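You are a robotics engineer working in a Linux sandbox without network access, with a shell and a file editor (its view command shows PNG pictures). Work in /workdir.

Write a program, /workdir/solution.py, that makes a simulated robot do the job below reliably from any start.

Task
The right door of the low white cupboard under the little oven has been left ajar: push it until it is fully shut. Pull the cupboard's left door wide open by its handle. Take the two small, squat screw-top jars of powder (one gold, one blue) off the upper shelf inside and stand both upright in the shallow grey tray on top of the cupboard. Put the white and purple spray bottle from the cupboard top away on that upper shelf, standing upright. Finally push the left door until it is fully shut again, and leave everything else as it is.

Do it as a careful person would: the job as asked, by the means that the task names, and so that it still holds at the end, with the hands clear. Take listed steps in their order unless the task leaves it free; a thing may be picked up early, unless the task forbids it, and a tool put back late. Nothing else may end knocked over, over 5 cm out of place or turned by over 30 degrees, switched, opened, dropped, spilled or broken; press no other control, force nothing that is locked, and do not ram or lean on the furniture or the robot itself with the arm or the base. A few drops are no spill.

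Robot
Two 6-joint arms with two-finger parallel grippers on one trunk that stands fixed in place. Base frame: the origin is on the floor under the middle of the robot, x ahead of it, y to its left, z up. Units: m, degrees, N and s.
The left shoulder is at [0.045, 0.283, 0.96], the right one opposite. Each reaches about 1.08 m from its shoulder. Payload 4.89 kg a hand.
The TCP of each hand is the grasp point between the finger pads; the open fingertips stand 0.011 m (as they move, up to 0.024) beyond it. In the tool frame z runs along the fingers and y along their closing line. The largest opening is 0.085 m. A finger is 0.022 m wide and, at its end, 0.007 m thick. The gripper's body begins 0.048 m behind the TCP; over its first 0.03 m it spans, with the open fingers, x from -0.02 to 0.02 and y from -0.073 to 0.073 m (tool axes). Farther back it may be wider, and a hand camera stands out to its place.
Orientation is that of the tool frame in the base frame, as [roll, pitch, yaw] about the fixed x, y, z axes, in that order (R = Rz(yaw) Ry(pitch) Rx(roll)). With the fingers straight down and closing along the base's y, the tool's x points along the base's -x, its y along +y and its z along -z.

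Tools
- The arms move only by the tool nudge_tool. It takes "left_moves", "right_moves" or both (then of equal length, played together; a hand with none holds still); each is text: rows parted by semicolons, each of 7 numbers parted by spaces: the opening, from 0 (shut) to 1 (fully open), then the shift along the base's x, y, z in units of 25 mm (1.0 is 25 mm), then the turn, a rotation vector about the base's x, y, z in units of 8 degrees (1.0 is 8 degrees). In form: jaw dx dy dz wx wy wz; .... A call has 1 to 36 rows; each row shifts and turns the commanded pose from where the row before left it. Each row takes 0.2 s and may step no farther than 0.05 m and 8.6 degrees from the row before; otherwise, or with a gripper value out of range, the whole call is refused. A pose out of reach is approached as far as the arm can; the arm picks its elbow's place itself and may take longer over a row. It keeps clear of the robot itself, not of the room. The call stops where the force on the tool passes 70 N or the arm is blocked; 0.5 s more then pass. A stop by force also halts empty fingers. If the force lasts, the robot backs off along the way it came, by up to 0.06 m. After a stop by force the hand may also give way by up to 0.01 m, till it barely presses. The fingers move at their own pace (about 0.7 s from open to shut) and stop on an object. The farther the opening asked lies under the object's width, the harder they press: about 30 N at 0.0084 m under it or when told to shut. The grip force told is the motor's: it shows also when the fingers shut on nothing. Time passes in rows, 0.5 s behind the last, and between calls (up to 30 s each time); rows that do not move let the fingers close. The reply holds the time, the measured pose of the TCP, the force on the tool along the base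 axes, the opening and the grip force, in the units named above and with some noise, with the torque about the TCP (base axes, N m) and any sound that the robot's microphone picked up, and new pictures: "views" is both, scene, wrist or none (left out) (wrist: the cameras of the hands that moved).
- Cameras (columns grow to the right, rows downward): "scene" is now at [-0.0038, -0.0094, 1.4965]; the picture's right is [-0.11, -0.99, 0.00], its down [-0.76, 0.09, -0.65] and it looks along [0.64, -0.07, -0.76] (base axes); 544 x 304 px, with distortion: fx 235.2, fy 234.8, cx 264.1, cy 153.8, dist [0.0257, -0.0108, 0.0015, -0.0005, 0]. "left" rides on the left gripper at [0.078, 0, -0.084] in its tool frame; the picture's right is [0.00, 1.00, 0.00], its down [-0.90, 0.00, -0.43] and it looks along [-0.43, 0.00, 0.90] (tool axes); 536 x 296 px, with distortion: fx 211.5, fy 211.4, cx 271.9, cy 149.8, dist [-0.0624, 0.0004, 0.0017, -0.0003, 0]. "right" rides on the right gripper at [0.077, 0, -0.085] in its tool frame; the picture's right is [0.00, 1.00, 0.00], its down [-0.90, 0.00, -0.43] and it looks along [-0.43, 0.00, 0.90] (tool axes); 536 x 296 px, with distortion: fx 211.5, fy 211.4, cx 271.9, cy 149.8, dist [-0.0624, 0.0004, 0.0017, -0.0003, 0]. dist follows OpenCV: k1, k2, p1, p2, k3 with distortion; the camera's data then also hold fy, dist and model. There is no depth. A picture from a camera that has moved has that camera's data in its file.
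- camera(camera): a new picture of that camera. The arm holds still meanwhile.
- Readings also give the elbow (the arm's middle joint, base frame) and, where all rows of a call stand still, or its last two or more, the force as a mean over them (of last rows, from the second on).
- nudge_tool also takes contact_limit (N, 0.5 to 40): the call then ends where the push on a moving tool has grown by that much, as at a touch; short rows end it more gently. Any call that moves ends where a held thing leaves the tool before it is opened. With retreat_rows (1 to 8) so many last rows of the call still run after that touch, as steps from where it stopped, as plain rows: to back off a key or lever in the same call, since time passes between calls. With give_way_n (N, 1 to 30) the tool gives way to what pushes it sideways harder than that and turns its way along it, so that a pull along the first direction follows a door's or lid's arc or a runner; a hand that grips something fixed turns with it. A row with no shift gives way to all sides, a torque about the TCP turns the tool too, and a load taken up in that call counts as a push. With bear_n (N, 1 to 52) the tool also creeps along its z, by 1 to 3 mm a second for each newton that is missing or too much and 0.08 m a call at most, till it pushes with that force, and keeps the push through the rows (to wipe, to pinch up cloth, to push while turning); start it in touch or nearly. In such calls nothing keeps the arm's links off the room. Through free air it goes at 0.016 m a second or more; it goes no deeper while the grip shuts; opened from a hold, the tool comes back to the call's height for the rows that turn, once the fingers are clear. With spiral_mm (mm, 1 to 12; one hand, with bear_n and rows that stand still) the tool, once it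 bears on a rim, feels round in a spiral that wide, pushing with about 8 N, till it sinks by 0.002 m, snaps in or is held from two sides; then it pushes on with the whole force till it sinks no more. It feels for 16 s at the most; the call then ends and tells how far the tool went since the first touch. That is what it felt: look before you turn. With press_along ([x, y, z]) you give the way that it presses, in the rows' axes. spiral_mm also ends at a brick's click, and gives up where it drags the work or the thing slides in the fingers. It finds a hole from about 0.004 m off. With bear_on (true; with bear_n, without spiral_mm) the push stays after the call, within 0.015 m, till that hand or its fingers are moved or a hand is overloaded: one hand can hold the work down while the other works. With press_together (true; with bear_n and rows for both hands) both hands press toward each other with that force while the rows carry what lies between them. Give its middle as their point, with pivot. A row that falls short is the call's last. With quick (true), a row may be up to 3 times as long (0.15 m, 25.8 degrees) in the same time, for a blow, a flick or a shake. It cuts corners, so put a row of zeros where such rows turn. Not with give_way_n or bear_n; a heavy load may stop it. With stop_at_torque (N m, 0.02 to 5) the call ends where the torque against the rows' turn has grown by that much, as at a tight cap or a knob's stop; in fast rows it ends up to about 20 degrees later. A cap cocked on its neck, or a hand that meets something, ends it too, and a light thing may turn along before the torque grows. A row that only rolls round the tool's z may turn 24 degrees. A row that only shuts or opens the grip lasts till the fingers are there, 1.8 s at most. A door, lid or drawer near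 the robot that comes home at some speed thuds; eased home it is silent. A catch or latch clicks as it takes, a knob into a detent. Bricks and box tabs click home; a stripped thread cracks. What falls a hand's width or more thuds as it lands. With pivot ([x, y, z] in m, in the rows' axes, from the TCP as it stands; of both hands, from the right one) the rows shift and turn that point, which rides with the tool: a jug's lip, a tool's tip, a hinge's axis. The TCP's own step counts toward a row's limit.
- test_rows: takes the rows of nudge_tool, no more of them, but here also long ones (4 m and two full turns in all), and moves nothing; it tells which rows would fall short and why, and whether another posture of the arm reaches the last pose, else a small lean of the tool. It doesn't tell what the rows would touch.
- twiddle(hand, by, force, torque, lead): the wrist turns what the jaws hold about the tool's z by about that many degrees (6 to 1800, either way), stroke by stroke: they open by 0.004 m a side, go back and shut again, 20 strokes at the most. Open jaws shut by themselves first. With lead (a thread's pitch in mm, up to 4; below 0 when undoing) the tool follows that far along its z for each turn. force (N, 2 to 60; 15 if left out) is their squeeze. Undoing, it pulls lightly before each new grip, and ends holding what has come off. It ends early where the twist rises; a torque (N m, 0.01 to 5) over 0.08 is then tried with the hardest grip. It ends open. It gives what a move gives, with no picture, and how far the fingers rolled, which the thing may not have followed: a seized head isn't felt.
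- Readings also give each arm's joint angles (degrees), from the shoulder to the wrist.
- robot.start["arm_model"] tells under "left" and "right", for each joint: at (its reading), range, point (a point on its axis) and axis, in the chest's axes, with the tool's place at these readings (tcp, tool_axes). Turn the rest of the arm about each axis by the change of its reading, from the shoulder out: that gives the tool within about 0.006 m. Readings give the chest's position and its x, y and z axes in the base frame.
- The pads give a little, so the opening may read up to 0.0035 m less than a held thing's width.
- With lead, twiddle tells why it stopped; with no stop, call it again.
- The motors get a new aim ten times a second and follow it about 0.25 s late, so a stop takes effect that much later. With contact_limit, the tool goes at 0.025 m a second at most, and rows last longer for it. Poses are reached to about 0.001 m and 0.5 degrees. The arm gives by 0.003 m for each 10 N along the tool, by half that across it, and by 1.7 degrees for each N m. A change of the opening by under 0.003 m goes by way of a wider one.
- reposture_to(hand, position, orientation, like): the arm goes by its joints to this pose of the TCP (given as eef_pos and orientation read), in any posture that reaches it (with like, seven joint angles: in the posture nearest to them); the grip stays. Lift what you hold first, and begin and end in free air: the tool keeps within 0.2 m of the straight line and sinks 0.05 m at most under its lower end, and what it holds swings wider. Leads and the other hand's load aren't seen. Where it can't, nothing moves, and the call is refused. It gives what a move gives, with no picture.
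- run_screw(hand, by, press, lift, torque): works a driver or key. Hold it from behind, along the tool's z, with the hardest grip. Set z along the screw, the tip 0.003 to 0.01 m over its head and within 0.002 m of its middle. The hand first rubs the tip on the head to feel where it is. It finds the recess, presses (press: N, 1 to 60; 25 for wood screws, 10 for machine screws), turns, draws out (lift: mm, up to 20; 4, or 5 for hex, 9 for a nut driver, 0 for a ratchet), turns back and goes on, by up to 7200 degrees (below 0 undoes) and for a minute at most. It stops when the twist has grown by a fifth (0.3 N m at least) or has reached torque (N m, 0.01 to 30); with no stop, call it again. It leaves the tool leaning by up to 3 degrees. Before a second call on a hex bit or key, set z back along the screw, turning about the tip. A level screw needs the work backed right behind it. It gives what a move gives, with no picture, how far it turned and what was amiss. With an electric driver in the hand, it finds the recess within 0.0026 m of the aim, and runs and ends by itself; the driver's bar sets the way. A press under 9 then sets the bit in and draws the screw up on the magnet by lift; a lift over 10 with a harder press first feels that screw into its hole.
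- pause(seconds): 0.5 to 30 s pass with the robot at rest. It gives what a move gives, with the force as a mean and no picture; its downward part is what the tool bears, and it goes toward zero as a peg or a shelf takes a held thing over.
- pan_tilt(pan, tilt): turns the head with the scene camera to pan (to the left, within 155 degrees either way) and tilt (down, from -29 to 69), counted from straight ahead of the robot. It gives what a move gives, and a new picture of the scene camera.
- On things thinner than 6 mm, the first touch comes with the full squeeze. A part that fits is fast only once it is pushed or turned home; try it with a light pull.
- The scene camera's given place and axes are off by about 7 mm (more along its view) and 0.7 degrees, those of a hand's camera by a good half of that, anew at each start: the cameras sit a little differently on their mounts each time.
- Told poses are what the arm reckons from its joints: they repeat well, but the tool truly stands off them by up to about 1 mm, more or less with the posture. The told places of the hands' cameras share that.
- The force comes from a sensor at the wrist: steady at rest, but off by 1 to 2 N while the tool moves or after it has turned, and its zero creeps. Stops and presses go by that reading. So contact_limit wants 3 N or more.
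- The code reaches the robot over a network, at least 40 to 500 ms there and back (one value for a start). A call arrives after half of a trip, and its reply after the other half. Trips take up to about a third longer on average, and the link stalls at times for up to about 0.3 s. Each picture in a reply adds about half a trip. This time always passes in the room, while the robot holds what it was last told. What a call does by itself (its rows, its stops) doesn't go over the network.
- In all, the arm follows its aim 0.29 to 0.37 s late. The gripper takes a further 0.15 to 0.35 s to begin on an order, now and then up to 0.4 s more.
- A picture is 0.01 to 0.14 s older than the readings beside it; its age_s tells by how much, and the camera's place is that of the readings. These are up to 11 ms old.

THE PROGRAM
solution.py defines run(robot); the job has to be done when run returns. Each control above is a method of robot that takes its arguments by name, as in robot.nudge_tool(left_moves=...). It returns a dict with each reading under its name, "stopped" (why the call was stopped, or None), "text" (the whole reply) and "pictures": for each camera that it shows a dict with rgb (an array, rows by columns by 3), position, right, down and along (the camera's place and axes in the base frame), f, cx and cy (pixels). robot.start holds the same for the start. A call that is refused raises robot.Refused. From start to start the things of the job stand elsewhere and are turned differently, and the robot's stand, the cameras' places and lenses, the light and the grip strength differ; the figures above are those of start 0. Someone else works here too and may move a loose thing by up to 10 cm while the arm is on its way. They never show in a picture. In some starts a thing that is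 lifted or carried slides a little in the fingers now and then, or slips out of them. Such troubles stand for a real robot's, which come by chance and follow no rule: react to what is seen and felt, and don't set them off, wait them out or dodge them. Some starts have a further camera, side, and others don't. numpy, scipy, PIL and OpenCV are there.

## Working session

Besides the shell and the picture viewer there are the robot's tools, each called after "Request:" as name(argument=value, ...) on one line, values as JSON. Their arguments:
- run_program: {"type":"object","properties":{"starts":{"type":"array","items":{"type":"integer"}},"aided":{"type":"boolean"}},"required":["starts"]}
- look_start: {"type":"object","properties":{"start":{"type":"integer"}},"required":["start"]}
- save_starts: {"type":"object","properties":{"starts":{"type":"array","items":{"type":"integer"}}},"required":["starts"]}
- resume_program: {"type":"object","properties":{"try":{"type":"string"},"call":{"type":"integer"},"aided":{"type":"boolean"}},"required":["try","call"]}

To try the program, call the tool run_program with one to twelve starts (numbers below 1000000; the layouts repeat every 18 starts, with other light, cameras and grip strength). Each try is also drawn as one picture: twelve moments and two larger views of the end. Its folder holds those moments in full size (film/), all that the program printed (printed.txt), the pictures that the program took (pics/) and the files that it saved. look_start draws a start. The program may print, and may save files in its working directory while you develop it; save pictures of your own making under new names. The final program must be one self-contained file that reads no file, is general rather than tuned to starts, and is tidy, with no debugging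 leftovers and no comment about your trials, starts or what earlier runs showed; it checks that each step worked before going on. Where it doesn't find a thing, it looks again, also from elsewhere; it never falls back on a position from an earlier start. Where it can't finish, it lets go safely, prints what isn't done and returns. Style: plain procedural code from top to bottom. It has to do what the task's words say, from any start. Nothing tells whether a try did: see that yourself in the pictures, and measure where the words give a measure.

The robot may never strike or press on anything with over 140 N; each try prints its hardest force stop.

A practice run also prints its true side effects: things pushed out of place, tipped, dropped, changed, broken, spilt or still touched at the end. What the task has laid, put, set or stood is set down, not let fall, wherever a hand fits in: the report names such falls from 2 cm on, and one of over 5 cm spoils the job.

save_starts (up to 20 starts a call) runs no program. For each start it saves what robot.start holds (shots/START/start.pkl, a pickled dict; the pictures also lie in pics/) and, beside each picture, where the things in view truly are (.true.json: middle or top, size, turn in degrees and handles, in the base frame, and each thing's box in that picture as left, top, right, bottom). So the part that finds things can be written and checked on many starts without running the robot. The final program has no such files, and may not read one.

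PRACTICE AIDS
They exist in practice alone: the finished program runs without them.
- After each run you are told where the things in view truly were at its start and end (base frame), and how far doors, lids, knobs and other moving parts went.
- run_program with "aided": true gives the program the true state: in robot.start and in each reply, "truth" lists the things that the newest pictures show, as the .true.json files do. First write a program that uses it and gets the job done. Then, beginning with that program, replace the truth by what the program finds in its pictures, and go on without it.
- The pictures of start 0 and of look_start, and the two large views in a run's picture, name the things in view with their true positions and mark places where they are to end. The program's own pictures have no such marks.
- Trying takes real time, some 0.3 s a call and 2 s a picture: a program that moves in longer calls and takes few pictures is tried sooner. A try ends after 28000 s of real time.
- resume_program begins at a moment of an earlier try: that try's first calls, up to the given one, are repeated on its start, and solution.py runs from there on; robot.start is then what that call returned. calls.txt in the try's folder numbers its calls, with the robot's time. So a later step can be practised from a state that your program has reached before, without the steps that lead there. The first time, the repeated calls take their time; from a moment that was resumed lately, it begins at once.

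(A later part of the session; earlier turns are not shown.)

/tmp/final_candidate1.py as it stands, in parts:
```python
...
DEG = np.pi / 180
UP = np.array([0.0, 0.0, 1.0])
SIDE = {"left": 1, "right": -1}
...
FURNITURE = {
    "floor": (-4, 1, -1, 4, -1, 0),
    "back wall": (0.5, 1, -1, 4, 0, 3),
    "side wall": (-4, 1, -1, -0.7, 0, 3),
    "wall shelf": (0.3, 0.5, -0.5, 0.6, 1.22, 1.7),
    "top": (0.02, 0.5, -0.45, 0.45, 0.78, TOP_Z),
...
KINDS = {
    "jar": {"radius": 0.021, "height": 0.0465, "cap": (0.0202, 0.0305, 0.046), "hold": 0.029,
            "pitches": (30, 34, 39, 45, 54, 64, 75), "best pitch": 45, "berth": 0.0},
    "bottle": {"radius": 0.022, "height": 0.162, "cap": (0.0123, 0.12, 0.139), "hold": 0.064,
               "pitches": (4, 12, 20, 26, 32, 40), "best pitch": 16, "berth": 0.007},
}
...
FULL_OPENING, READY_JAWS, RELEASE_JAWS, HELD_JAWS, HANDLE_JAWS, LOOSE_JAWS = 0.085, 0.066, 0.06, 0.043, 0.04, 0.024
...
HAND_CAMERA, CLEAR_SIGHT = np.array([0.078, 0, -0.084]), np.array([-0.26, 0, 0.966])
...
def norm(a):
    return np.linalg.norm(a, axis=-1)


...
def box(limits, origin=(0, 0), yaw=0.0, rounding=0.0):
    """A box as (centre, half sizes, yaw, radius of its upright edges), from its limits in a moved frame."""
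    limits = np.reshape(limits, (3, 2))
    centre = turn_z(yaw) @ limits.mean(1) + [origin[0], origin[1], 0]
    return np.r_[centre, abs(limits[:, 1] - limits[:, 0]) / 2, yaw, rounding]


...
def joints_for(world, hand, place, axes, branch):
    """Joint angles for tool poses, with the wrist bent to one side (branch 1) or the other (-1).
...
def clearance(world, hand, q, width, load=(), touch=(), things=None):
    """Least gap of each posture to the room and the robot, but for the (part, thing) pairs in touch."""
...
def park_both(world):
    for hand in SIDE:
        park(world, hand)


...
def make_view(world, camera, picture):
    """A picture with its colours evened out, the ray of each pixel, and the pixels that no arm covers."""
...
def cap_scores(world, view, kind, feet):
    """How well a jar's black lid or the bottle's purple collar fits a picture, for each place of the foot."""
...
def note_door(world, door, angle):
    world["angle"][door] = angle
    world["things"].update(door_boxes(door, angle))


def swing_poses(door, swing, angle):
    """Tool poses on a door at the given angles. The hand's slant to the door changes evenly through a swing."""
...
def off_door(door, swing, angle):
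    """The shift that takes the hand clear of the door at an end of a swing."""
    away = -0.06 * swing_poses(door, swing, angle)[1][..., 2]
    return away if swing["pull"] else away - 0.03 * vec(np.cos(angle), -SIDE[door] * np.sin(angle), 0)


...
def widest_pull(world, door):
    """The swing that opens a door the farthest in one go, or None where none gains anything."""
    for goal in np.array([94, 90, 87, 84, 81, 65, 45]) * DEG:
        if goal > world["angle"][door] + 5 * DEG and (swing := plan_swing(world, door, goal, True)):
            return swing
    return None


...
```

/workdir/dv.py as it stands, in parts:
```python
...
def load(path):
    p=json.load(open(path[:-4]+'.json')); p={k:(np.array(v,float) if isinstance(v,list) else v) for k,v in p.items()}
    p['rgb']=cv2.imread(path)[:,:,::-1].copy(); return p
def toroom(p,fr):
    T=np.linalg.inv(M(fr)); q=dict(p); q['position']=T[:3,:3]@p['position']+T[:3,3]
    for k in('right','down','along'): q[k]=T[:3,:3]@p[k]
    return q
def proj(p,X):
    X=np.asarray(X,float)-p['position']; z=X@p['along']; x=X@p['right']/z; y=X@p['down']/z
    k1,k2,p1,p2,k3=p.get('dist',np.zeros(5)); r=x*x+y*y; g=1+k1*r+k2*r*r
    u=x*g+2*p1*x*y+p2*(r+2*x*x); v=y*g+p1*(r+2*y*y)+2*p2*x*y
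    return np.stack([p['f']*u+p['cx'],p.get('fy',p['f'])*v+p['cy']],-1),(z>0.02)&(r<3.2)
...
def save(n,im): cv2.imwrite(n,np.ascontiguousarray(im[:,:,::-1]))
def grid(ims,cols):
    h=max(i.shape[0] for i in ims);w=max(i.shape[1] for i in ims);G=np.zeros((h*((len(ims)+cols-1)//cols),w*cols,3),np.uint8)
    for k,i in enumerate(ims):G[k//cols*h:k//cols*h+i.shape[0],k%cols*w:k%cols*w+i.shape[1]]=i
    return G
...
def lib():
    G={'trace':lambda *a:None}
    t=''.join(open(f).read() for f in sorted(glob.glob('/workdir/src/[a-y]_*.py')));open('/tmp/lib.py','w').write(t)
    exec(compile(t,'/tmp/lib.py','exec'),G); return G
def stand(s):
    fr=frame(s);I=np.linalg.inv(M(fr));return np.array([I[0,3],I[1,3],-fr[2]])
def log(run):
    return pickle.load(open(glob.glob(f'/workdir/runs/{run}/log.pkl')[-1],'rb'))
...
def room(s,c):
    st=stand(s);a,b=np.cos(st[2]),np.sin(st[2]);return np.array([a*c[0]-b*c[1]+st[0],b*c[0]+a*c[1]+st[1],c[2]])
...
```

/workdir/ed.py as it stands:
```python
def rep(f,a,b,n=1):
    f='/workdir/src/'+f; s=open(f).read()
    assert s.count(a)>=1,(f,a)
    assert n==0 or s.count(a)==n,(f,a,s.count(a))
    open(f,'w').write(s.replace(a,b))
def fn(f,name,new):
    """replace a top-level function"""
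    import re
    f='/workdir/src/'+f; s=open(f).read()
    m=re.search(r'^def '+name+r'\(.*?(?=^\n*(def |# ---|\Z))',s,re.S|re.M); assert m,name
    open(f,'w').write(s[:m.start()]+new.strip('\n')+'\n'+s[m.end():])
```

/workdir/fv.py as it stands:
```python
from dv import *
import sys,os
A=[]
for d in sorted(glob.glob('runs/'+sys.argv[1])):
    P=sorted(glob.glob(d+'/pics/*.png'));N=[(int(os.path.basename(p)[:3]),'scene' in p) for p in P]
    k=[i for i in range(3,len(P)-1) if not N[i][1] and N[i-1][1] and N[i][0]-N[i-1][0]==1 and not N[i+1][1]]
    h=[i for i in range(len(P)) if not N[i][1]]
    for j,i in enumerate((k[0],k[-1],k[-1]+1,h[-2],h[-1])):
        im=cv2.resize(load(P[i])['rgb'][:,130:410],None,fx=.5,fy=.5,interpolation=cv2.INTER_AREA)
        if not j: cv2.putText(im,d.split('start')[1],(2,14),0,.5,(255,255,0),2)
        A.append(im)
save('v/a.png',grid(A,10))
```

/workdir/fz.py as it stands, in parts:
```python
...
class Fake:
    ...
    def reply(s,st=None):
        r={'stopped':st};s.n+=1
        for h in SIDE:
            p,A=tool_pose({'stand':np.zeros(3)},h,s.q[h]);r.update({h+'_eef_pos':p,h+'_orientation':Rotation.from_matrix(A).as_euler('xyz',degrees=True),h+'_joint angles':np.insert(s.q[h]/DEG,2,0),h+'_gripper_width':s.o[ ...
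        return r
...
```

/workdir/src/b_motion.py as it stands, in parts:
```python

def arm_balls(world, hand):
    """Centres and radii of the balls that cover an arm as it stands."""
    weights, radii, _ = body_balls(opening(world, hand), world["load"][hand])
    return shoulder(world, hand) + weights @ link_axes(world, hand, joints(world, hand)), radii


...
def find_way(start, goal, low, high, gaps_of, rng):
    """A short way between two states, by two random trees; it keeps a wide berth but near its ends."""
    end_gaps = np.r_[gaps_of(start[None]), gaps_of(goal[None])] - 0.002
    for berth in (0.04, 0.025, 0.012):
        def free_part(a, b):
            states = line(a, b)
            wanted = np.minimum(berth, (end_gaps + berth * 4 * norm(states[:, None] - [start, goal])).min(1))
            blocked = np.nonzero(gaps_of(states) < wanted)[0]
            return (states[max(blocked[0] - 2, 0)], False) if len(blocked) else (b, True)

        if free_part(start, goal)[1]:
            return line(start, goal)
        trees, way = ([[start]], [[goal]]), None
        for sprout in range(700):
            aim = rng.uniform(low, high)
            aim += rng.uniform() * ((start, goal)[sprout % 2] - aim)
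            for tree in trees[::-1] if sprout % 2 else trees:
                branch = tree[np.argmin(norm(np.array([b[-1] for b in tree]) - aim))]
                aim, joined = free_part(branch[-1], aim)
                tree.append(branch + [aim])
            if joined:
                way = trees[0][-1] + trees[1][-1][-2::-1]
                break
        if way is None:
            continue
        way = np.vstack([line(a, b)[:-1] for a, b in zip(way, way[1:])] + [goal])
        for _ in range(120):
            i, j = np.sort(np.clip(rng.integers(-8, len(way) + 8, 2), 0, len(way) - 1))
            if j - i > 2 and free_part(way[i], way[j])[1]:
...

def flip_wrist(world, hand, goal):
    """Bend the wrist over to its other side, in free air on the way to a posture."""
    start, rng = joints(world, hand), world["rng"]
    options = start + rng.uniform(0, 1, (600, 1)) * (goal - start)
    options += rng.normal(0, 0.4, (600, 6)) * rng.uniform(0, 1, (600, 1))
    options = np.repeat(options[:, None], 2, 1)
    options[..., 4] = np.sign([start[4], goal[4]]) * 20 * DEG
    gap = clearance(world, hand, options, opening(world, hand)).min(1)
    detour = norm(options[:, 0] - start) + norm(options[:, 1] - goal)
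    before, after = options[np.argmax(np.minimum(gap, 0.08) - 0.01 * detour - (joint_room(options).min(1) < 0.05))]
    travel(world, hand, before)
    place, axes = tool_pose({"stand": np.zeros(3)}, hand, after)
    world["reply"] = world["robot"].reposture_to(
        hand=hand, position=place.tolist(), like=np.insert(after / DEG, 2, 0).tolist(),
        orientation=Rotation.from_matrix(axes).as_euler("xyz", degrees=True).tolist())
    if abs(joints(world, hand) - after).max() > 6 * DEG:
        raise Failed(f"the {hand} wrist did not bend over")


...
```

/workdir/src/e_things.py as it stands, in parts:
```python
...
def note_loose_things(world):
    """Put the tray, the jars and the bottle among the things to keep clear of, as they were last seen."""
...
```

View /workdir/v/a.png

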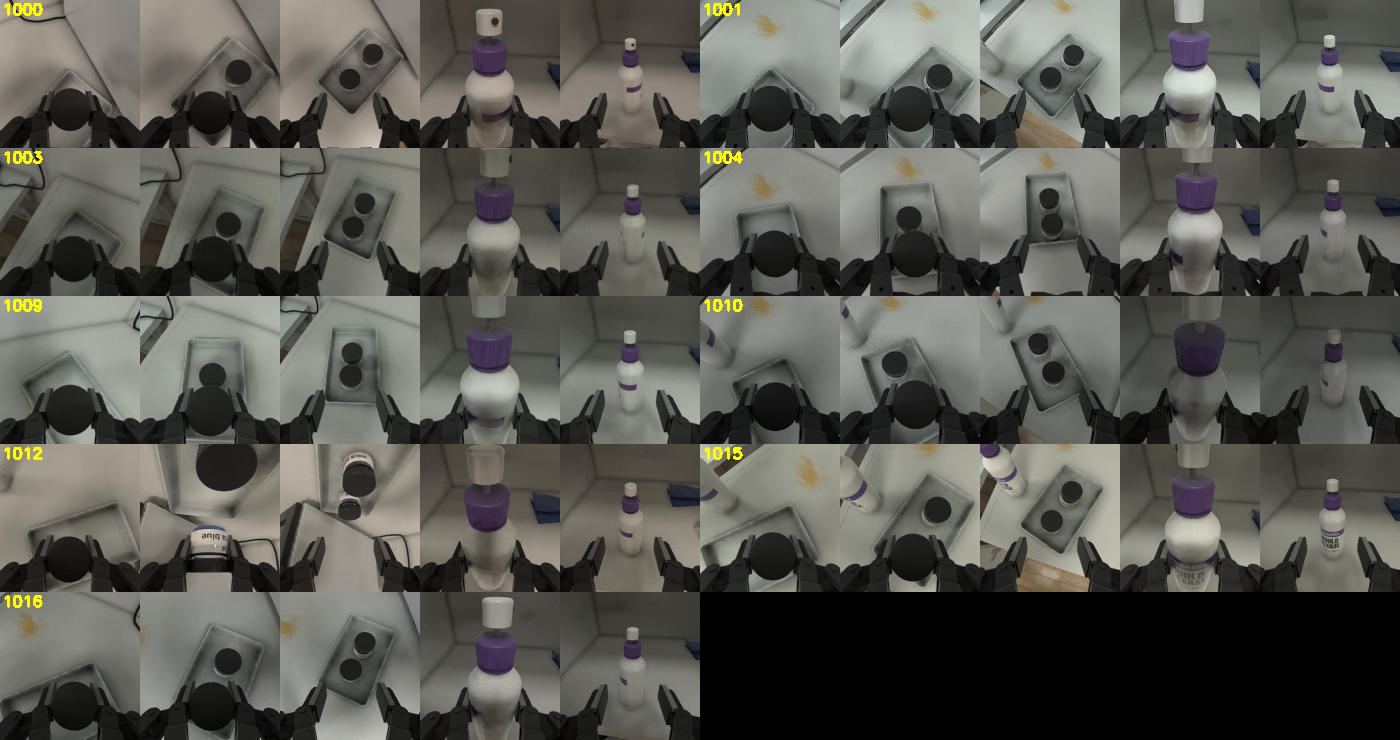

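```bash
cd /workdir; python3 - <<'E'
from dv import *
L=log('020_start124')
save('v/a.png',grid([cv2.resize(L[i][2]['pictures']['left']['rgb'][90:260,190:350],None,fx=2,fy=2,interpolation=cv2.INTER_CUBIC) for i in(116,118,121,125)],4))
E
```

```text
(no output)
```

View /workdir/v/a.png

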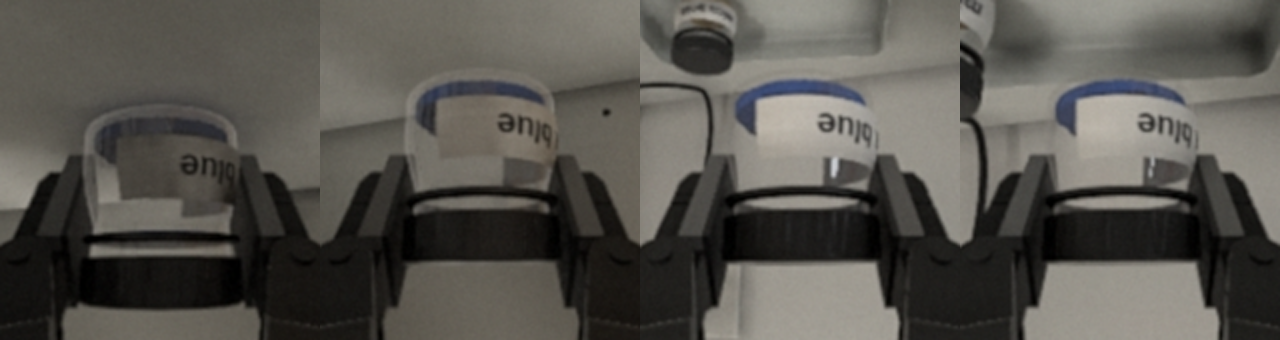

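Request:
run_program(starts=[2016,2019,2021,2022,2025,2028,2031,2032,2033])

```text
start 2016: the program ran to its end; ended at 593 s after 156 calls; force stops 0; side effects: none; picture: runs/022_start2016/film.png
truly, at the start (base frame, m): right cupboard door middle [0.674, -0.365, 0.441], turned to 20.0 degrees (shut 0.0, open 108.0); left cupboard door middle [0.751, 0.094, 0.441], turned to 0.0 degrees (shut 0.0, open 108.0); drying tray middle [0.986, 0.245, 0.811], turned -103.0 degrees; mould release spray middle [0.8, 0.236, 0.87], turned 46.0 degrees; top cupboard shelf top [0.999, -0.13, 0.449], turned -90.0 degrees; spray button middle [0.8, 0.236, 0.954], slid to -0.0 (shut 0.0, open 0.007); clay oven door middle [0.852, -0.301, 0.943], turned to -0.0 degrees (shut 0.0, open 88.0); cordless glue gun middle [0.503, 0.545, 0.766], turned -70.0 degrees; glue gun trigger middle [0.51, 0.553, 0.766], turned to -0.0 degrees (shut 0.0, open 20.0)
truly, at the end (base frame, m): right cupboard door middle [0.751, -0.354, 0.441], turned to -0.0 degrees (shut 0.0, open 108.0); left cupboard door middle [0.751, 0.094, 0.441], turned to -0.0 degrees (shut 0.0, open 108.0); jar of gold mica middle [0.997, 0.291, 0.825], turned -60.0 degrees; drying tray middle [0.986, 0.245, 0.811], turned -103.0 degrees; jar of blue mica middle [0.977, 0.211, 0.825], turned -114.0 degrees; mould release spray middle [0.845, 0.089, 0.519], turned 34.0 degrees; top cupboard shelf top [0.999, -0.13, 0.449], turned -90.0 degrees
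truly, parts that move: right cupboard door turns from 0 (shut) to 108 (open) degrees: 20 at the start, 0 to 20 on the way, -0 at the end; left cupboard door turns from 0 (shut) to 108 (open) degrees: 0 at the start, 0 to 95.3 on the way, -0 at the end; spray button slides from 0 (shut) to 7 (open) mm: -0 at the start, -0 to -0 on the way, -0 at the end; clay oven door turns from 0 (shut) to 88 (open) degrees: -0 at the start, -0 to -0 on the way, -0 at the end; glue gun trigger turns from 0 (shut) to 20 (open) degrees: -0 at the start, -0 to -0 on the way, -0 at the end; clay oven timer dial turns from 0 (shut) to 270 (open) degrees: 0 at the start, 0 to 0 on the way, 0 at the end; clay oven temperature dial turns from 0 (shut) to 270 (open) degrees: 0 at the start, 0 to 0 on the way, 0 at the end; top steel cabinet drawer slides from 0 (shut) to 315 (open) mm: 0 at the start, 0 to 0 on the way, 0 at the end
Done.

start 2019: the program ran to its end; ended at 489 s after 137 calls; force stops 0; side effects: none; picture: runs/022_start2019/film.png
truly, at the start (base frame, m): right cupboard door middle [0.723, -0.715, 0.441], turned to 20.0 degrees (shut 0.0, open 108.0); left cupboard door middle [0.801, -0.256, 0.441], turned to 0.0 degrees (shut 0.0, open 108.0); drying tray middle [1.112, -0.326, 0.811], turned -1.0 degrees; mould release spray middle [0.987, -0.066, 0.87], turned 45.0 degrees; top cupboard shelf top [1.049, -0.48, 0.449], turned -90.0 degrees; cordless glue gun middle [0.553, 0.195, 0.766], turned -70.0 degrees; glue gun trigger middle [0.56, 0.203, 0.766], turned to -0.0 degrees (shut 0.0, open 20.0); spray button middle [0.987, -0.066, 0.954], slid to -0.0 (shut 0.0, open 0.007)
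truly, at the end (base frame, m): right cupboard door middle [0.801, -0.704, 0.441], turned to -0.0 degrees (shut 0.0, open 108.0); left cupboard door middle [0.801, -0.256, 0.441], turned to -0.0 degrees (shut 0.0, open 108.0); jar of gold mica middle [1.071, -0.328, 0.825], turned -90.0 degrees; drying tray middle [1.112, -0.326, 0.811], turned -1.0 degrees; mould release spray middle [0.897, -0.261, 0.519], turned 33.0 degrees
truly, parts that move: right cupboard door turns from 0 (shut) to 108 (open) degrees: 20 at the start, 0 to 20 on the way, -0 at the end; left cupboard door turns from 0 (shut) to 108 (open) degrees: 0 at the start, 0 to 94 on the way, -0 at the end; glue gun trigger turns from 0 (shut) to 20 (open) degrees: -0 at the start, -0 to -0 on the way, -0 at the end; spray button slides from 0 (shut) to 7 (open) mm: -0 at the start, -0 to -0 on the way, -0 at the end; clay oven door turns from 0 (shut) to 88 (open) degrees: -0 at the start, -0 to -0 on the way, -0 at the end; clay oven timer dial turns from 0 (shut) to 270 (open) degrees: 0 at the start, 0 to 0 on the way, 0 at the end; clay oven temperature dial turns from 0 (shut) to 270 (open) degrees: 0 at the start, 0 to 0 on the way, 0 at the end; top steel cabinet drawer slides from 0 (shut) to 315 (open) mm: 0 at the start, 0 to 0 on the way, 0 at the end
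Done.

start 2021: the program ran to its end; ended at 472 s after 130 calls; force stops 0; side effects: none; picture: runs/022_start2021/film.png
truly, at the start (base frame, m): right cupboard door middle [0.624, -0.115, 0.441], turned to 20.0 degrees (shut 0.0, open 108.0); left cupboard door middle [0.701, 0.344, 0.441], turned to 0.0 degrees (shut 0.0, open 108.0); drying tray middle [0.969, 0.361, 0.811], turned -106.0 degrees; mould release spray middle [0.913, 0.517, 0.87], turned 103.0 degrees; top cupboard shelf top [0.949, 0.12, 0.449], turned -90.0 degrees; clay oven door middle [0.802, -0.051, 0.943], turned to -0.0 degrees (shut 0.0, open 88.0); clay oven temperature dial middle [0.788, -0.272, 0.992], turned to 0.0 degrees (shut 0.0, open 270.0); clay oven timer dial middle [0.788, -0.272, 0.894], turned to 0.0 degrees (shut 0.0, open 270.0)
truly, at the end (base frame, m): right cupboard door middle [0.701, -0.104, 0.441], turned to -0.0 degrees (shut 0.0, open 108.0); left cupboard door middle [0.701, 0.344, 0.441], turned to -0.0 degrees (shut 0.0, open 108.0); jar of gold mica middle [0.977, 0.393, 0.825], turned -84.0 degrees; drying tray middle [0.969, 0.361, 0.811], turned -106.0 degrees; jar of blue mica middle [0.953, 0.322, 0.825], turned -98.0 degrees; mould release spray middle [0.818, 0.335, 0.519], turned 83.0 degrees; top cupboard shelf top [0.949, 0.12, 0.449], turned -90.0 degrees
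truly, parts that move: right cupboard door turns from 0 (shut) to 108 (open) degrees: 20 at the start, 0 to 20 on the way, -0 at the end; left cupboard door turns from 0 (shut) to 108 (open) degrees: 0 at the start, 0 to 94.6 on the way, -0 at the end; clay oven door turns from 0 (shut) to 88 (open) degrees: -0 at the start, -0 to -0 on the way, -0 at the end; clay oven temperature dial turns from 0 (shut) to 270 (open) degrees: 0 at the start, 0 to 0 on the way, 0 at the end; clay oven timer dial turns from 0 (shut) to 270 (open) degrees: 0 at the start, 0 to 0 on the way, 0 at the end; spray button slides from 0 (shut) to 7 (open) mm: -0 at the start, -0 to -0 on the way, -0 at the end; glue gun trigger turns from 0 (shut) to 20 (open) degrees: -0 at the start, -0 to -0 on the way, -0 at the end; top steel cabinet drawer slides from 0 (shut) to 315 (open) mm: 0 at the start, 0 to 0 on the way, 0 at the end
Done.

start 2022: the program ran to its end; ended at 550 s after 149 calls; force stops 0; side effects: none; picture: runs/022_start2022/film.png
truly, at the start (base frame, m): right cupboard door middle [0.724, -0.315, 0.441], turned to 20.0 degrees (shut 0.0, open 108.0); left cupboard door middle [0.801, 0.144, 0.441], turned to 0.0 degrees (shut 0.0, open 108.0); drying tray middle [1.059, 0.16, 0.811], turned -57.0 degrees; mould release spray middle [0.884, 0.2, 0.87], turned 52.0 degrees; top cupboard shelf top [1.049, -0.08, 0.449], turned -90.0 degrees; clay oven door middle [0.902, -0.251, 0.943], turned to -0.0 degrees (shut 0.0, open 88.0); spray button middle [0.884, 0.2, 0.954], slid to -0.0 (shut 0.0, open 0.007)
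truly, at the end (base frame, m): right cupboard door middle [0.801, -0.304, 0.441], turned to -0.0 degrees (shut 0.0, open 108.0); left cupboard door middle [0.801, 0.144, 0.441], turned to -0.0 degrees (shut 0.0, open 108.0); jar of gold mica middle [1.064, 0.153, 0.825], turned -90.0 degrees; drying tray middle [1.059, 0.16, 0.811], turned -57.0 degrees; jar of blue mica middle [1.027, 0.203, 0.825], turned -151.0 degrees; mould release spray middle [0.918, 0.141, 0.519], turned 86.0 degrees; top cupboard shelf top [1.049, -0.08, 0.449], turned -90.0 degrees
truly, parts that move: right cupboard door turns from 0 (shut) to 108 (open) degrees: 20 at the start, 0 to 20 on the way, -0 at the end; left cupboard door turns from 0 (shut) to 108 (open) degrees: 0 at the start, 0 to 94 on the way, -0 at the end; clay oven door turns from 0 (shut) to 88 (open) degrees: -0 at the start, -0 to -0 on the way, -0 at the end; spray button slides from 0 (shut) to 7 (open) mm: -0 at the start, -0 to -0 on the way, -0 at the end; clay oven timer dial turns from 0 (shut) to 270 (open) degrees: 0 at the start, 0 to 0 on the way, 0 at the end; clay oven temperature dial turns from 0 (shut) to 270 (open) degrees: 0 at the start, 0 to 0 on the way, 0 at the end; glue gun trigger turns from 0 (shut) to 20 (open) degrees: -0 at the start, -0 to -0 on the way, -0 at the end; top steel cabinet drawer slides from 0 (shut) to 315 (open) mm: 0 at the start, 0 to 0 on the way, 0 at the end
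Done.

start 2025: the program ran to its end; ended at 501 s after 149 calls; force stops 0; side effects: none; picture: runs/022_start2025/film.png
truly, at the start (base frame, m): right cupboard door middle [0.724, -0.315, 0.441], turned to 20.0 degrees (shut 0.0, open 108.0); left cupboard door middle [0.801, 0.144, 0.441], turned to 0.0 degrees (shut 0.0, open 108.0); drying tray middle [1.08, 0.201, 0.811], turned 158.0 degrees; mould release spray middle [0.851, 0.316, 0.87], turned 82.0 degrees; top cupboard shelf top [1.049, -0.08, 0.449], turned -90.0 degrees; spray button middle [0.851, 0.316, 0.954], slid to -0.0 (shut 0.0, open 0.007); cordless glue gun middle [0.553, 0.595, 0.766], turned -70.0 degrees; glue gun trigger middle [0.56, 0.603, 0.766], turned to -0.0 degrees (shut 0.0, open 20.0); clay oven door middle [0.902, -0.252, 0.943], turned to -0.0 degrees (shut 0.0, open 88.0); degasser vent valve middle [0.994, 0.617, 1.046], turned to 90.0 degrees (shut 0.0, open 90.0)
truly, at the end (base frame, m): right cupboard door middle [0.801, -0.304, 0.441], turned to -0.0 degrees (shut 0.0, open 108.0); left cupboard door middle [0.801, 0.144, 0.441], turned to -0.0 degrees (shut 0.0, open 108.0); jar of gold mica middle [1.085, 0.196, 0.825], turned -96.0 degrees; drying tray middle [1.08, 0.201, 0.811], turned 158.0 degrees; jar of blue mica middle [1.032, 0.219, 0.825], turned -138.0 degrees; mould release spray middle [0.908, 0.139, 0.519], turned 69.0 degrees; top cupboard shelf top [1.049, -0.08, 0.449], turned -90.0 degrees
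truly, parts that move: right cupboard door turns from 0 (shut) to 108 (open) degrees: 20 at the start, 0 to 20 on the way, -0 at the end; left cupboard door turns from 0 (shut) to 108 (open) degrees: 0 at the start, 0 to 94.1 on the way, -0 at the end; spray button slides from 0 (shut) to 7 (open) mm: -0 at the start, -0 to -0 on the way, -0 at the end; glue gun trigger turns from 0 (shut) to 20 (open) degrees: -0 at the start, -0 to -0 on the way, -0 at the end; clay oven door turns from 0 (shut) to 88 (open) degrees: -0 at the start, -0 to -0 on the way, -0 at the end; degasser vent valve turns from 0 (shut) to 90 (open) degrees: 90 at the start, 90 to 90 on the way, 90 at the end; clay oven timer dial turns from 0 (shut) to 270 (open) degrees: 0 at the start, 0 to 0 on the way, 0 at the end; clay oven temperature dial turns from 0 (shut) to 270 (open) degrees: 0 at the start, 0 to 0 on the way, 0 at the end
Done.

start 2028: the program ran to its end; ended at 564 s after 146 calls; force stops 0; side effects: none; picture: runs/022_start2028/film.png
truly, at the start (base frame, m): right cupboard door middle [0.574, -0.465, 0.441], turned to 20.0 degrees (shut 0.0, open 108.0); left cupboard door middle [0.651, -0.006, 0.441], turned to 0.0 degrees (shut 0.0, open 108.0); drying tray middle [0.736, 0.04, 0.811], turned 19.0 degrees; mould release spray middle [0.693, 0.197, 0.87], turned 15.0 degrees; spray button middle [0.693, 0.197, 0.954], slid to -0.0 (shut 0.0, open 0.007); clay oven door middle [0.752, -0.401, 0.943], turned to -0.0 degrees (shut 0.0, open 88.0); cordless glue gun middle [0.403, 0.445, 0.766], turned -70.0 degrees; glue gun trigger middle [0.41, 0.453, 0.766], turned to -0.0 degrees (shut 0.0, open 20.0); clay oven temperature dial middle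 [0.737, -0.622, 0.992], turned to 0.0 degrees (shut 0.0, open 270.0)
truly, at the end (base frame, m): right cupboard door middle [0.651, -0.454, 0.441], turned to -0.0 degrees (shut 0.0, open 108.0); left cupboard door middle [0.651, -0.006, 0.441], turned to -0.0 degrees (shut 0.0, open 108.0); jar of gold mica middle [0.768, 0.051, 0.825], turned -83.0 degrees; drying tray middle [0.736, 0.04, 0.811], turned 19.0 degrees; jar of blue mica middle [0.703, 0.028, 0.825], turned -96.0 degrees; mould release spray middle [0.745, -0.009, 0.519], turned 2.0 degrees
truly, parts that move: right cupboard door turns from 0 (shut) to 108 (open) degrees: 20 at the start, 0 to 20 on the way, -0 at the end; left cupboard door turns from 0 (shut) to 108 (open) degrees: 0 at the start, 0 to 90.3 on the way, -0 at the end; spray button slides from 0 (shut) to 7 (open) mm: -0 at the start, -0 to -0 on the way, -0 at the end; clay oven door turns from 0 (shut) to 88 (open) degrees: -0 at the start, -0 to -0 on the way, -0 at the end; glue gun trigger turns from 0 (shut) to 20 (open) degrees: -0 at the start, -0 to -0 on the way, -0 at the end; clay oven temperature dial turns from 0 (shut) to 270 (open) degrees: 0 at the start, 0 to 0 on the way, 0 at the end; clay oven timer dial turns from 0 (shut) to 270 (open) degrees: 0 at the start, 0 to 0 on the way, 0 at the end; top steel cabinet drawer slides from 0 (shut) to 315 (open) mm: 0 at the start, 0 to 0 on the way, 0 at the end
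Trouble: the arm finds no free way
Done.

start 2031: the program ran to its end; ended at 431 s after 122 calls; force stops 0; side effects: none; picture: runs/022_start2031/film.png
truly, at the start (base frame, m): right cupboard door middle [0.774, -0.165, 0.441], turned to 20.0 degrees (shut 0.0, open 108.0); left cupboard door middle [0.851, 0.294, 0.441], turned to 0.0 degrees (shut 0.0, open 108.0); drying tray middle [1.051, 0.241, 0.811], turned 29.0 degrees; mould release spray middle [1.113, 0.405, 0.87], turned 69.0 degrees; top cupboard shelf top [1.099, 0.07, 0.449], turned -90.0 degrees; clay oven door middle [0.952, -0.102, 0.943], turned to -0.0 degrees (shut 0.0, open 88.0); cordless glue gun middle [0.603, 0.745, 0.766], turned -70.0 degrees
truly, at the end (base frame, m): right cupboard door middle [0.851, -0.154, 0.441], turned to -0.0 degrees (shut 0.0, open 108.0); left cupboard door middle [0.851, 0.294, 0.441], turned to -0.0 degrees (shut 0.0, open 108.0); drying tray middle [1.051, 0.241, 0.811], turned 29.0 degrees; jar of blue mica middle [1.021, 0.223, 0.825], turned -96.0 degrees; mould release spray middle [0.966, 0.289, 0.519], turned 63.0 degrees; top cupboard shelf top [1.099, 0.07, 0.449], turned -90.0 degrees
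truly, parts that move: right cupboard door turns from 0 (shut) to 108 (open) degrees: 20 at the start, 0 to 20 on the way, -0 at the end; left cupboard door turns from 0 (shut) to 108 (open) degrees: 0 at the start, 0 to 94.1 on the way, -0 at the end; clay oven door turns from 0 (shut) to 88 (open) degrees: -0 at the start, -0 to -0 on the way, -0 at the end; spray button slides from 0 (shut) to 7 (open) mm: -0 at the start, -0 to -0 on the way, -0 at the end; clay oven timer dial turns from 0 (shut) to 270 (open) degrees: 0 at the start, 0 to 0 on the way, 0 at the end; clay oven temperature dial turns from 0 (shut) to 270 (open) degrees: 0 at the start, 0 to 0 on the way, 0 at the end; glue gun trigger turns from 0 (shut) to 20 (open) degrees: -0 at the start, -0 to -0 on the way, -0 at the end; top steel cabinet drawer slides from 0 (shut) to 315 (open) mm: 0 at the start, 0 to 0 on the way, 0 at the end
Done.

start 2032: the program ran to its end; ended at 557 s after 154 calls; force stops 0; side effects: none; picture: runs/022_start2032/film.png
truly, at the start (base frame, m): right cupboard door middle [0.624, -0.415, 0.441], turned to 20.0 degrees (shut 0.0, open 108.0); left cupboard door middle [0.701, 0.044, 0.441], turned to 0.0 degrees (shut 0.0, open 108.0); drying tray middle [1.042, 0.046, 0.811], turned -102.0 degrees; mould release spray middle [0.776, 0.222, 0.87], turned 15.0 degrees; spray button middle [0.776, 0.222, 0.954], slid to -0.0 (shut 0.0, open 0.007); clay oven door middle [0.802, -0.351, 0.943], turned to -0.0 degrees (shut 0.0, open 88.0); cordless glue gun middle [0.453, 0.495, 0.766], turned -70.0 degrees
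truly, at the end (base frame, m): right cupboard door middle [0.701, -0.404, 0.441], turned to -0.0 degrees (shut 0.0, open 108.0); left cupboard door middle [0.701, 0.044, 0.441], turned to -0.0 degrees (shut 0.0, open 108.0); jar of gold mica middle [1.05, 0.08, 0.825], turned -108.0 degrees; drying tray middle [1.042, 0.046, 0.811], turned -102.0 degrees; jar of blue mica middle [1.028, 0.014, 0.825], turned -151.0 degrees; mould release spray middle [0.791, 0.039, 0.519], turned 9.0 degrees; top cupboard shelf top [0.949, -0.18, 0.449], turned -90.0 degrees
truly, parts that move: right cupboard door turns from 0 (shut) to 108 (open) degrees: 20 at the start, 0 to 20 on the way, -0 at the end; left cupboard door turns from 0 (shut) to 108 (open) degrees: 0 at the start, 0 to 95.2 on the way, -0 at the end; spray button slides from 0 (shut) to 7 (open) mm: -0 at the start, -0 to -0 on the way, -0 at the end; clay oven door turns from 0 (shut) to 88 (open) degrees: -0 at the start, -0 to -0 on the way, -0 at the end; clay oven timer dial turns from 0 (shut) to 270 (open) degrees: 0 at the start, 0 to 0 on the way, 0 at the end; clay oven temperature dial turns from 0 (shut) to 270 (open) degrees: 0 at the start, 0 to 0 on the way, 0 at the end; glue gun trigger turns from 0 (shut) to 20 (open) degrees: -0 at the start, -0 to -0 on the way, -0 at the end; top steel cabinet drawer slides from 0 (shut) to 315 (open) mm: 0 at the start, 0 to 0 on the way, 0 at the end
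Done.

start 2033: the program ran to its end; ended at 513 s after 161 calls; force stops 0; side effects: none; picture: runs/022_start2033/film.png
truly, at the start (base frame, m): right cupboard door middle [0.674, -0.315, 0.441], turned to 20.0 degrees (shut 0.0, open 108.0); left cupboard door middle [0.751, 0.144, 0.441], turned to 0.0 degrees (shut 0.0, open 108.0); drying tray middle [0.999, 0.059, 0.811], turned -174.0 degrees; mould release spray middle [0.821, 0.23, 0.87], turned -13.0 degrees; clay oven door middle [0.852, -0.251, 0.943], turned to -0.0 degrees (shut 0.0, open 88.0); spray button middle [0.821, 0.23, 0.954], slid to -0.0 (shut 0.0, open 0.007); clay oven temperature dial middle [0.838, -0.472, 0.992], turned to 0.0 degrees (shut 0.0, open 270.0); clay oven timer dial middle [0.838, -0.472, 0.894], turned to 0.0 degrees (shut 0.0, open 270.0)
truly, at the end (base frame, m): right cupboard door middle [0.751, -0.304, 0.441], turned to -0.0 degrees (shut 0.0, open 108.0); left cupboard door middle [0.751, 0.144, 0.441], turned to -0.0 degrees (shut 0.0, open 108.0); drying tray middle [0.999, 0.059, 0.811], turned -174.0 degrees; jar of blue mica middle [0.964, 0.056, 0.825], turned -132.0 degrees; mould release spray middle [0.869, 0.14, 0.519], turned -14.0 degrees; top cupboard shelf top [0.999, -0.08, 0.449], turned -90.0 degrees
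truly, parts that move: right cupboard door turns from 0 (shut) to 108 (open) degrees: 20 at the start, 0 to 20 on the way, -0 at the end; left cupboard door turns from 0 (shut) to 108 (open) degrees: 0 at the start, 0 to 95.2 on the way, -0 at the end; clay oven door turns from 0 (shut) to 88 (open) degrees: -0 at the start, -0 to -0 on the way, -0 at the end; spray button slides from 0 (shut) to 7 (open) mm: -0 at the start, -0 to -0 on the way, -0 at the end; clay oven temperature dial turns from 0 (shut) to 270 (open) degrees: 0 at the start, 0 to 0 on the way, 0 at the end; clay oven timer dial turns from 0 (shut) to 270 (open) degrees: 0 at the start, 0 to 0 on the way, 0 at the end; glue gun trigger turns from 0 (shut) to 20 (open) degrees: -0 at the start, -0 to -0 on the way, -0 at the end; top steel cabinet drawer slides from 0 (shut) to 315 (open) mm: 0 at the start, 0 to 0 on the way, 0 at the end
Done.
```

```bash
cd /workdir; python3 fv.py '022*'; python3 - <<'E'
from dv import *
import os
G=lib();globals().update(G)
print(*[os.path.basename(p)[:5]+str(room(2028,json.load(open(p))['position'])[[0,2]].round(2).tolist()).replace(' ','') for p in sorted(glob.glob('runs/022_start2028/pics/*t.json'))][7:])
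for d in sorted(glob.glob('runs/02[12]*')):
    P=sorted(glob.glob(d+'/pics/*.png'));N=[(int(os.path.basename(p)[:3]),'scene' in p) for p in P]
    k=[i for i in range(3,len(P)-1) if not N[i][1] and N[i-1][1] and N[i][0]-N[i-1][0]==1 and not N[i+1][1]];h=[i for i in range(len(P)) if not N[i][1]];o=[]
    for kind,i in(('jar',k[0]),('jar',k[-1]),('bottle',h[-2])):
        p=load(P[i]);w={'stand':np.zeros(3),'mount':{'c':np.zeros(6)},'things':{}};G['arm_balls']=lambda w,h:(np.zeros((0,3)),np.zeros(0))
        v=make_view(w,'c',p);A=v['axes']@np.array([[0,1,0],[-.902,0,-.431],[-.431,0,.902]]);tcp=p['position']-A@HAND_CAMERA
        H=np.arange(-.006,.05,.001)+KINDS[kind]['hold'];s=cap_scores(w,v,kind,tcp-np.outer(H,UP));o.append(f"{(H[s.argmax()]-KINDS[kind]['hold'])*1e3:.0f}")
    print(d.split('start')[1],*o,end=' | ')
E
```

```text
081_l[-0.04,1.17] 088_r[-0.12,0.65] 094_l[-0.0,0.69] 096_l[0.04,0.65] 103_l[0.03,1.04] 106_l[0.12,1.01] 111_l[0.08,1.03] 119_r[0.02,0.65] 120_r[0.02,0.65] 126_r[-0.06,1.12] 129_r[0.05,1.0] 134_r[0.0,1.03] 142_r[-0.21,1.09] 144_r[-0.09,0.97] 149_r[-0.02,1.02] 151_r[0.03,0.67] 157_r[-0.05,0.65]
1000 5 -2 6 | 1001 -6 -4 1 | 1003 2 7 5 | 1004 -6 0 -3 | 1009 -6 -6 5 | 1010 -4 2 5 | 1012 -3 -3 6 | 1015 -6 -6 5 | 1016 -6 -6 10 | 2016 11 1 15 | 2019 -6 3 6 | 2021 6 33 8 | 2022 -6 6 5 | 2025 -6 -3 3 | 2028 -6 -1 0 | 2031 -6 7 49 | 2032 -6 -5 1 | 2033 -6 -6 2 | 
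```

View /workdir/v/a.png

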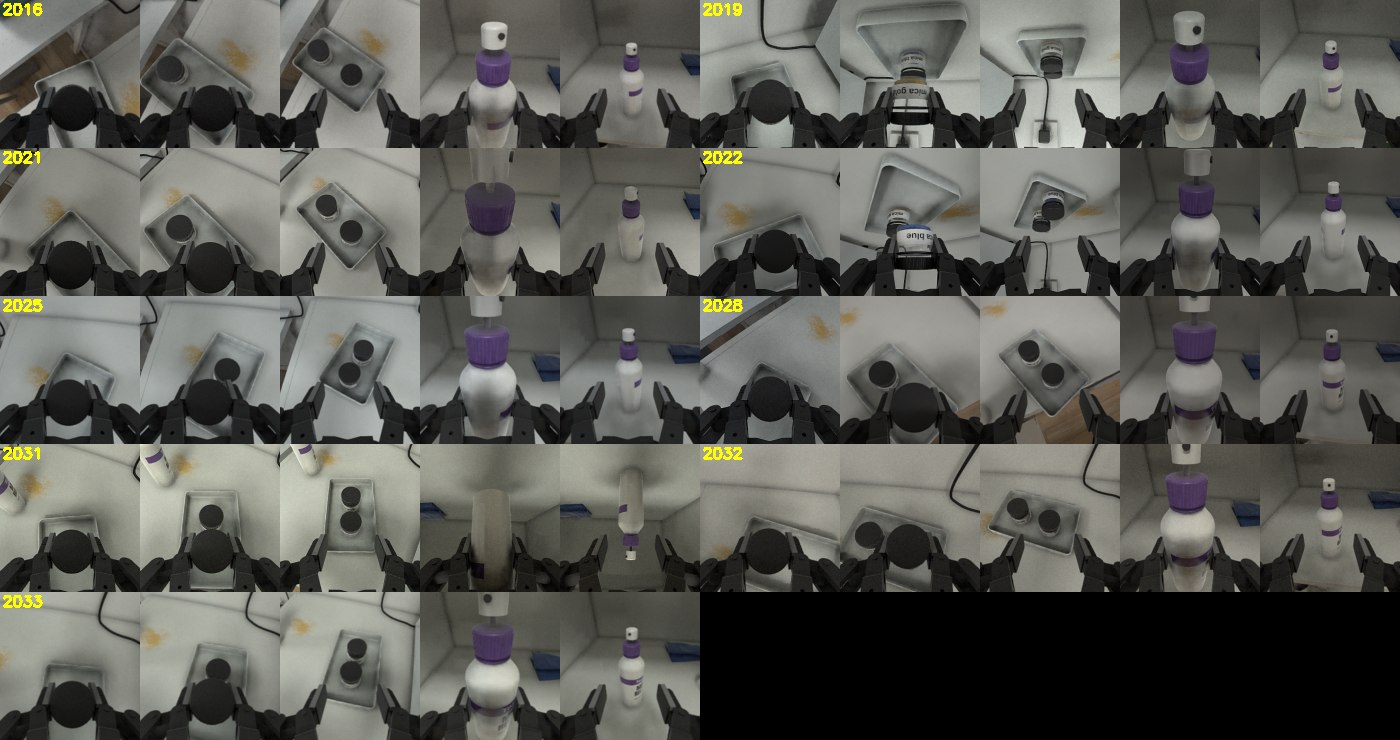

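```bash
cd /workdir; grep -B12 -A9 pause runs/022_start2028/calls.txt | awk '{printf "%s:%s:%s ",$1,$2,substr($4,1,3)}'; echo; ls runs/022_start2028/pics | grep png | sed 's/.png//' | sed -n '8,22p' | tr '\n' ' '; python3 - <<'E'
from dv import *
A=[]
for s,c in((2019,[1.112,-.326,.83]),(2031,[1.051,.241,.83]),(2033,[.999,.059,.83])):
    p=load(sorted(glob.glob(f'runs/022_start{s}/pics/*scene.png'))[-1]);u,v=proj(p,c)[0].astype(int)
    A.append(cv2.resize(p['rgb'][v-22:v+22,u-28:u+28],None,fx=5,fy=5,interpolation=cv2.INTER_CUBIC))
save('v/a.png',grid(A,3))
E
```

```text
37:139.2:nud 38:141.4:nud 39:143.6:nud 40:146.7:nud 41:149.7:nud 42:152.7:nud 43:156.0:nud 44:160.6:nud 45:164.0:nud 46:165.5:nud 47:167.5:nud 48:170.1:nud 49:194.5:pau 50:196.4:nud 51:217.6:nud 52:219.3:rep 53:223.9:nud 54:225.0:pan 55:226.9:nud 56:228.2:pan 57:230.7:pan 58:233.8:nud 
009_left 012_left 016_right 019_right 040_scene 041_scene 044_left 075_scene 077_scene 078_scene 081_left 088_right 094_left 096_left 102_scene 
```

View /workdir/v/a.png

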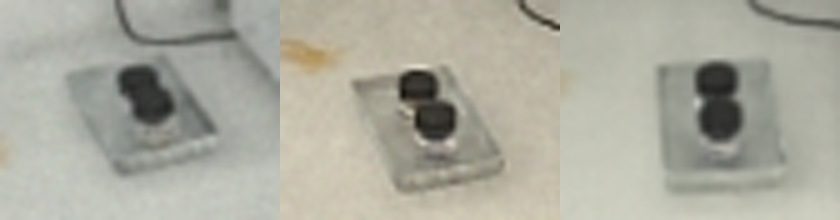

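```bash
cd /workdir; cat > pz.py <<'E'
from dv import *
import dv,sys,fz,time,traceback
G=fz.G;globals().update({k:v for k,v in G.items() if k[0]!='_'})
for seed in eval(sys.argv[1]):
    rng=np.random.default_rng(seed);st=dv.stand(12)+rng.normal(0,[.002,.002,.002])
    w={'stand':st,'things':{n:box(l) for n,l in FURNITURE.items()},'angle':{},'load':{'left':(),'right':()},'rng':rng,'rest':{},'items':[{'kind':'bottle','foot':np.array([.051,.428,.8])}],'tray':np.array([.094,.27,.332]),'grip':None,'jaw':dict.fromkeys(SIDE,.085)}
    note_loose_things(w);note_door(w,'left',0.);note_door(w,'right',0.);R=w['robot']=fz.Fake(w,[]);w['reply']=R.reply();park_both(w)
    s=widest_pull(w,'left');h=s['hand'];p,A=swing_poses('left',s,s['to']);q=R.q[h]=joints_for(w,h,p+off_door('left',s,s['to']),A,s['branch']);R.o[h]=w['jaw'][h]=LOOSE_JAWS;w['reply']=R.reply();note_door(w,'left',s['to'])
    g=clearance(w,h,q,LOOSE_JAWS);t=time.time();o=[]
    for k in range(4):
        try: park_both(w);break
        except Failed as e: o.append('F' if 'flip_wrist' in traceback.format_exc() else 'T')
    print(f"{seed}:{h[0]}{s['to']/DEG:.0f} b{s['branch']:.0f} g{g*1e3:.0f} {''.join(o)} {time.time()-t:.0f}s",end=' | ',flush=True)
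E
export OMP_NUM_THREADS=1 OPENBLAS_NUM_THREADS=1; timeout 560 python3 pz.py 'range(12)' > /tmp/f1 2>&1 & timeout 560 python3 pz.py 'range(12,24)' >/tmp/f2 2>&1; wait; cat /tmp/f1 /tmp/f2
```

```text
0:l90 b-1 g9 F 42s | 1:l87 b-1 g8  14s | 2:l90 b-1 g9 FF 72s | 3:l90 b-1 g9  23s | 4:l94 b-1 g16  1s | 5:l94 b-1 g12  1s | 6:l90 b-1 g9  19s | 7:l90 b-1 g10 FFFF 100s | 8:l94 b-1 g22  2s | 9:l90 b-1 g9 F 42s | 10:l94 b-1 g16  1s | 11:l90 b-1 g10 FFFF 89s | 12:l90 b-1 g10 FFFF 94s | 13:l90 b-1 g9  18s | 14:l90 b-1 g9  19s | 15:l94 b-1 g22  1s | 16:l94 b-1 g14  1s | 17:l90 b-1 g9  19s | 18:l94 b-1 g12  1s | 19:l90 b-1 g10  21s | 20:l94 b-1 g13  1s | 21:l87 b-1 g10  15s | 22:l94 b-1 g17  2s | 23:l87 b-1 g9  13s | 
```

```bash
cd /workdir; python3 - <<'E'
from ed import *
rep('b_motion.py','''        for sprout in range(700):
            aim = rng.uniform(low, high)
            aim += rng.uniform() * ((start, goal)[sprout % 2] - aim)
''','''        for sprout in range(sprouts):
            aim, own = rng.uniform(low, high), trees[sprout % 2]
            if sprout % 4 < 2:
                aim += rng.uniform() * (own[0][0] - aim)
            else:  # short shoots find their way through narrow gaps
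                aim = own[rng.integers(len(own) // 2, len(own))][-1] + rng.normal(0, 0.08, len(aim))
''')
rep('b_motion.py','for berth in (0.04, 0.025, 0.012):','for berth, sprouts in ((0.04, 700), (0.025, 700), (0.012, 2000), (0.008, 4000)):')
rep('b_motion.py','''                tree.append(branch + [aim])
''','''                if joined or norm(aim - branch[-1]) > 0:
                    tree.append(branch + [aim])
''')
E
export OMP_NUM_THREADS=1 OPENBLAS_NUM_THREADS=1; timeout 570 python3 pz.py '[0,1,2,3,6,7,9,24,25,26]' > /tmp/f1 2>&1 & timeout 570 python3 pz.py '[11,12,13,14,17,19,21,23,27,28]' >/tmp/f2 2>&1; wait; cat /tmp/f1 /tmp/f2
```

```text
0:l90 b-1 g9  13s | 1:l87 b-1 g8  1s | 2:l90 b-1 g9  14s | 3:l90 b-1 g9  11s | 6:l90 b-1 g9  4s | 7:l90 b-1 g10  9s | 9:l90 b-1 g9  7s | 24:l90 b-1 g9  10s | 25:l90 b-1 g10  9s | 26:l94 b-1 g22  2s | 11:l90 b-1 g10  8s | 12:l90 b-1 g10  16s | 13:l90 b-1 g9  9s | 14:l90 b-1 g9  5s | 17:l90 b-1 g9  3s | 19:l90 b-1 g10  11s | 21:l87 b-1 g10  10s | 23:l87 b-1 g9  1s | 27:l90 b-1 g10  14s | 28:l94 b-1 g17  1s | 
```

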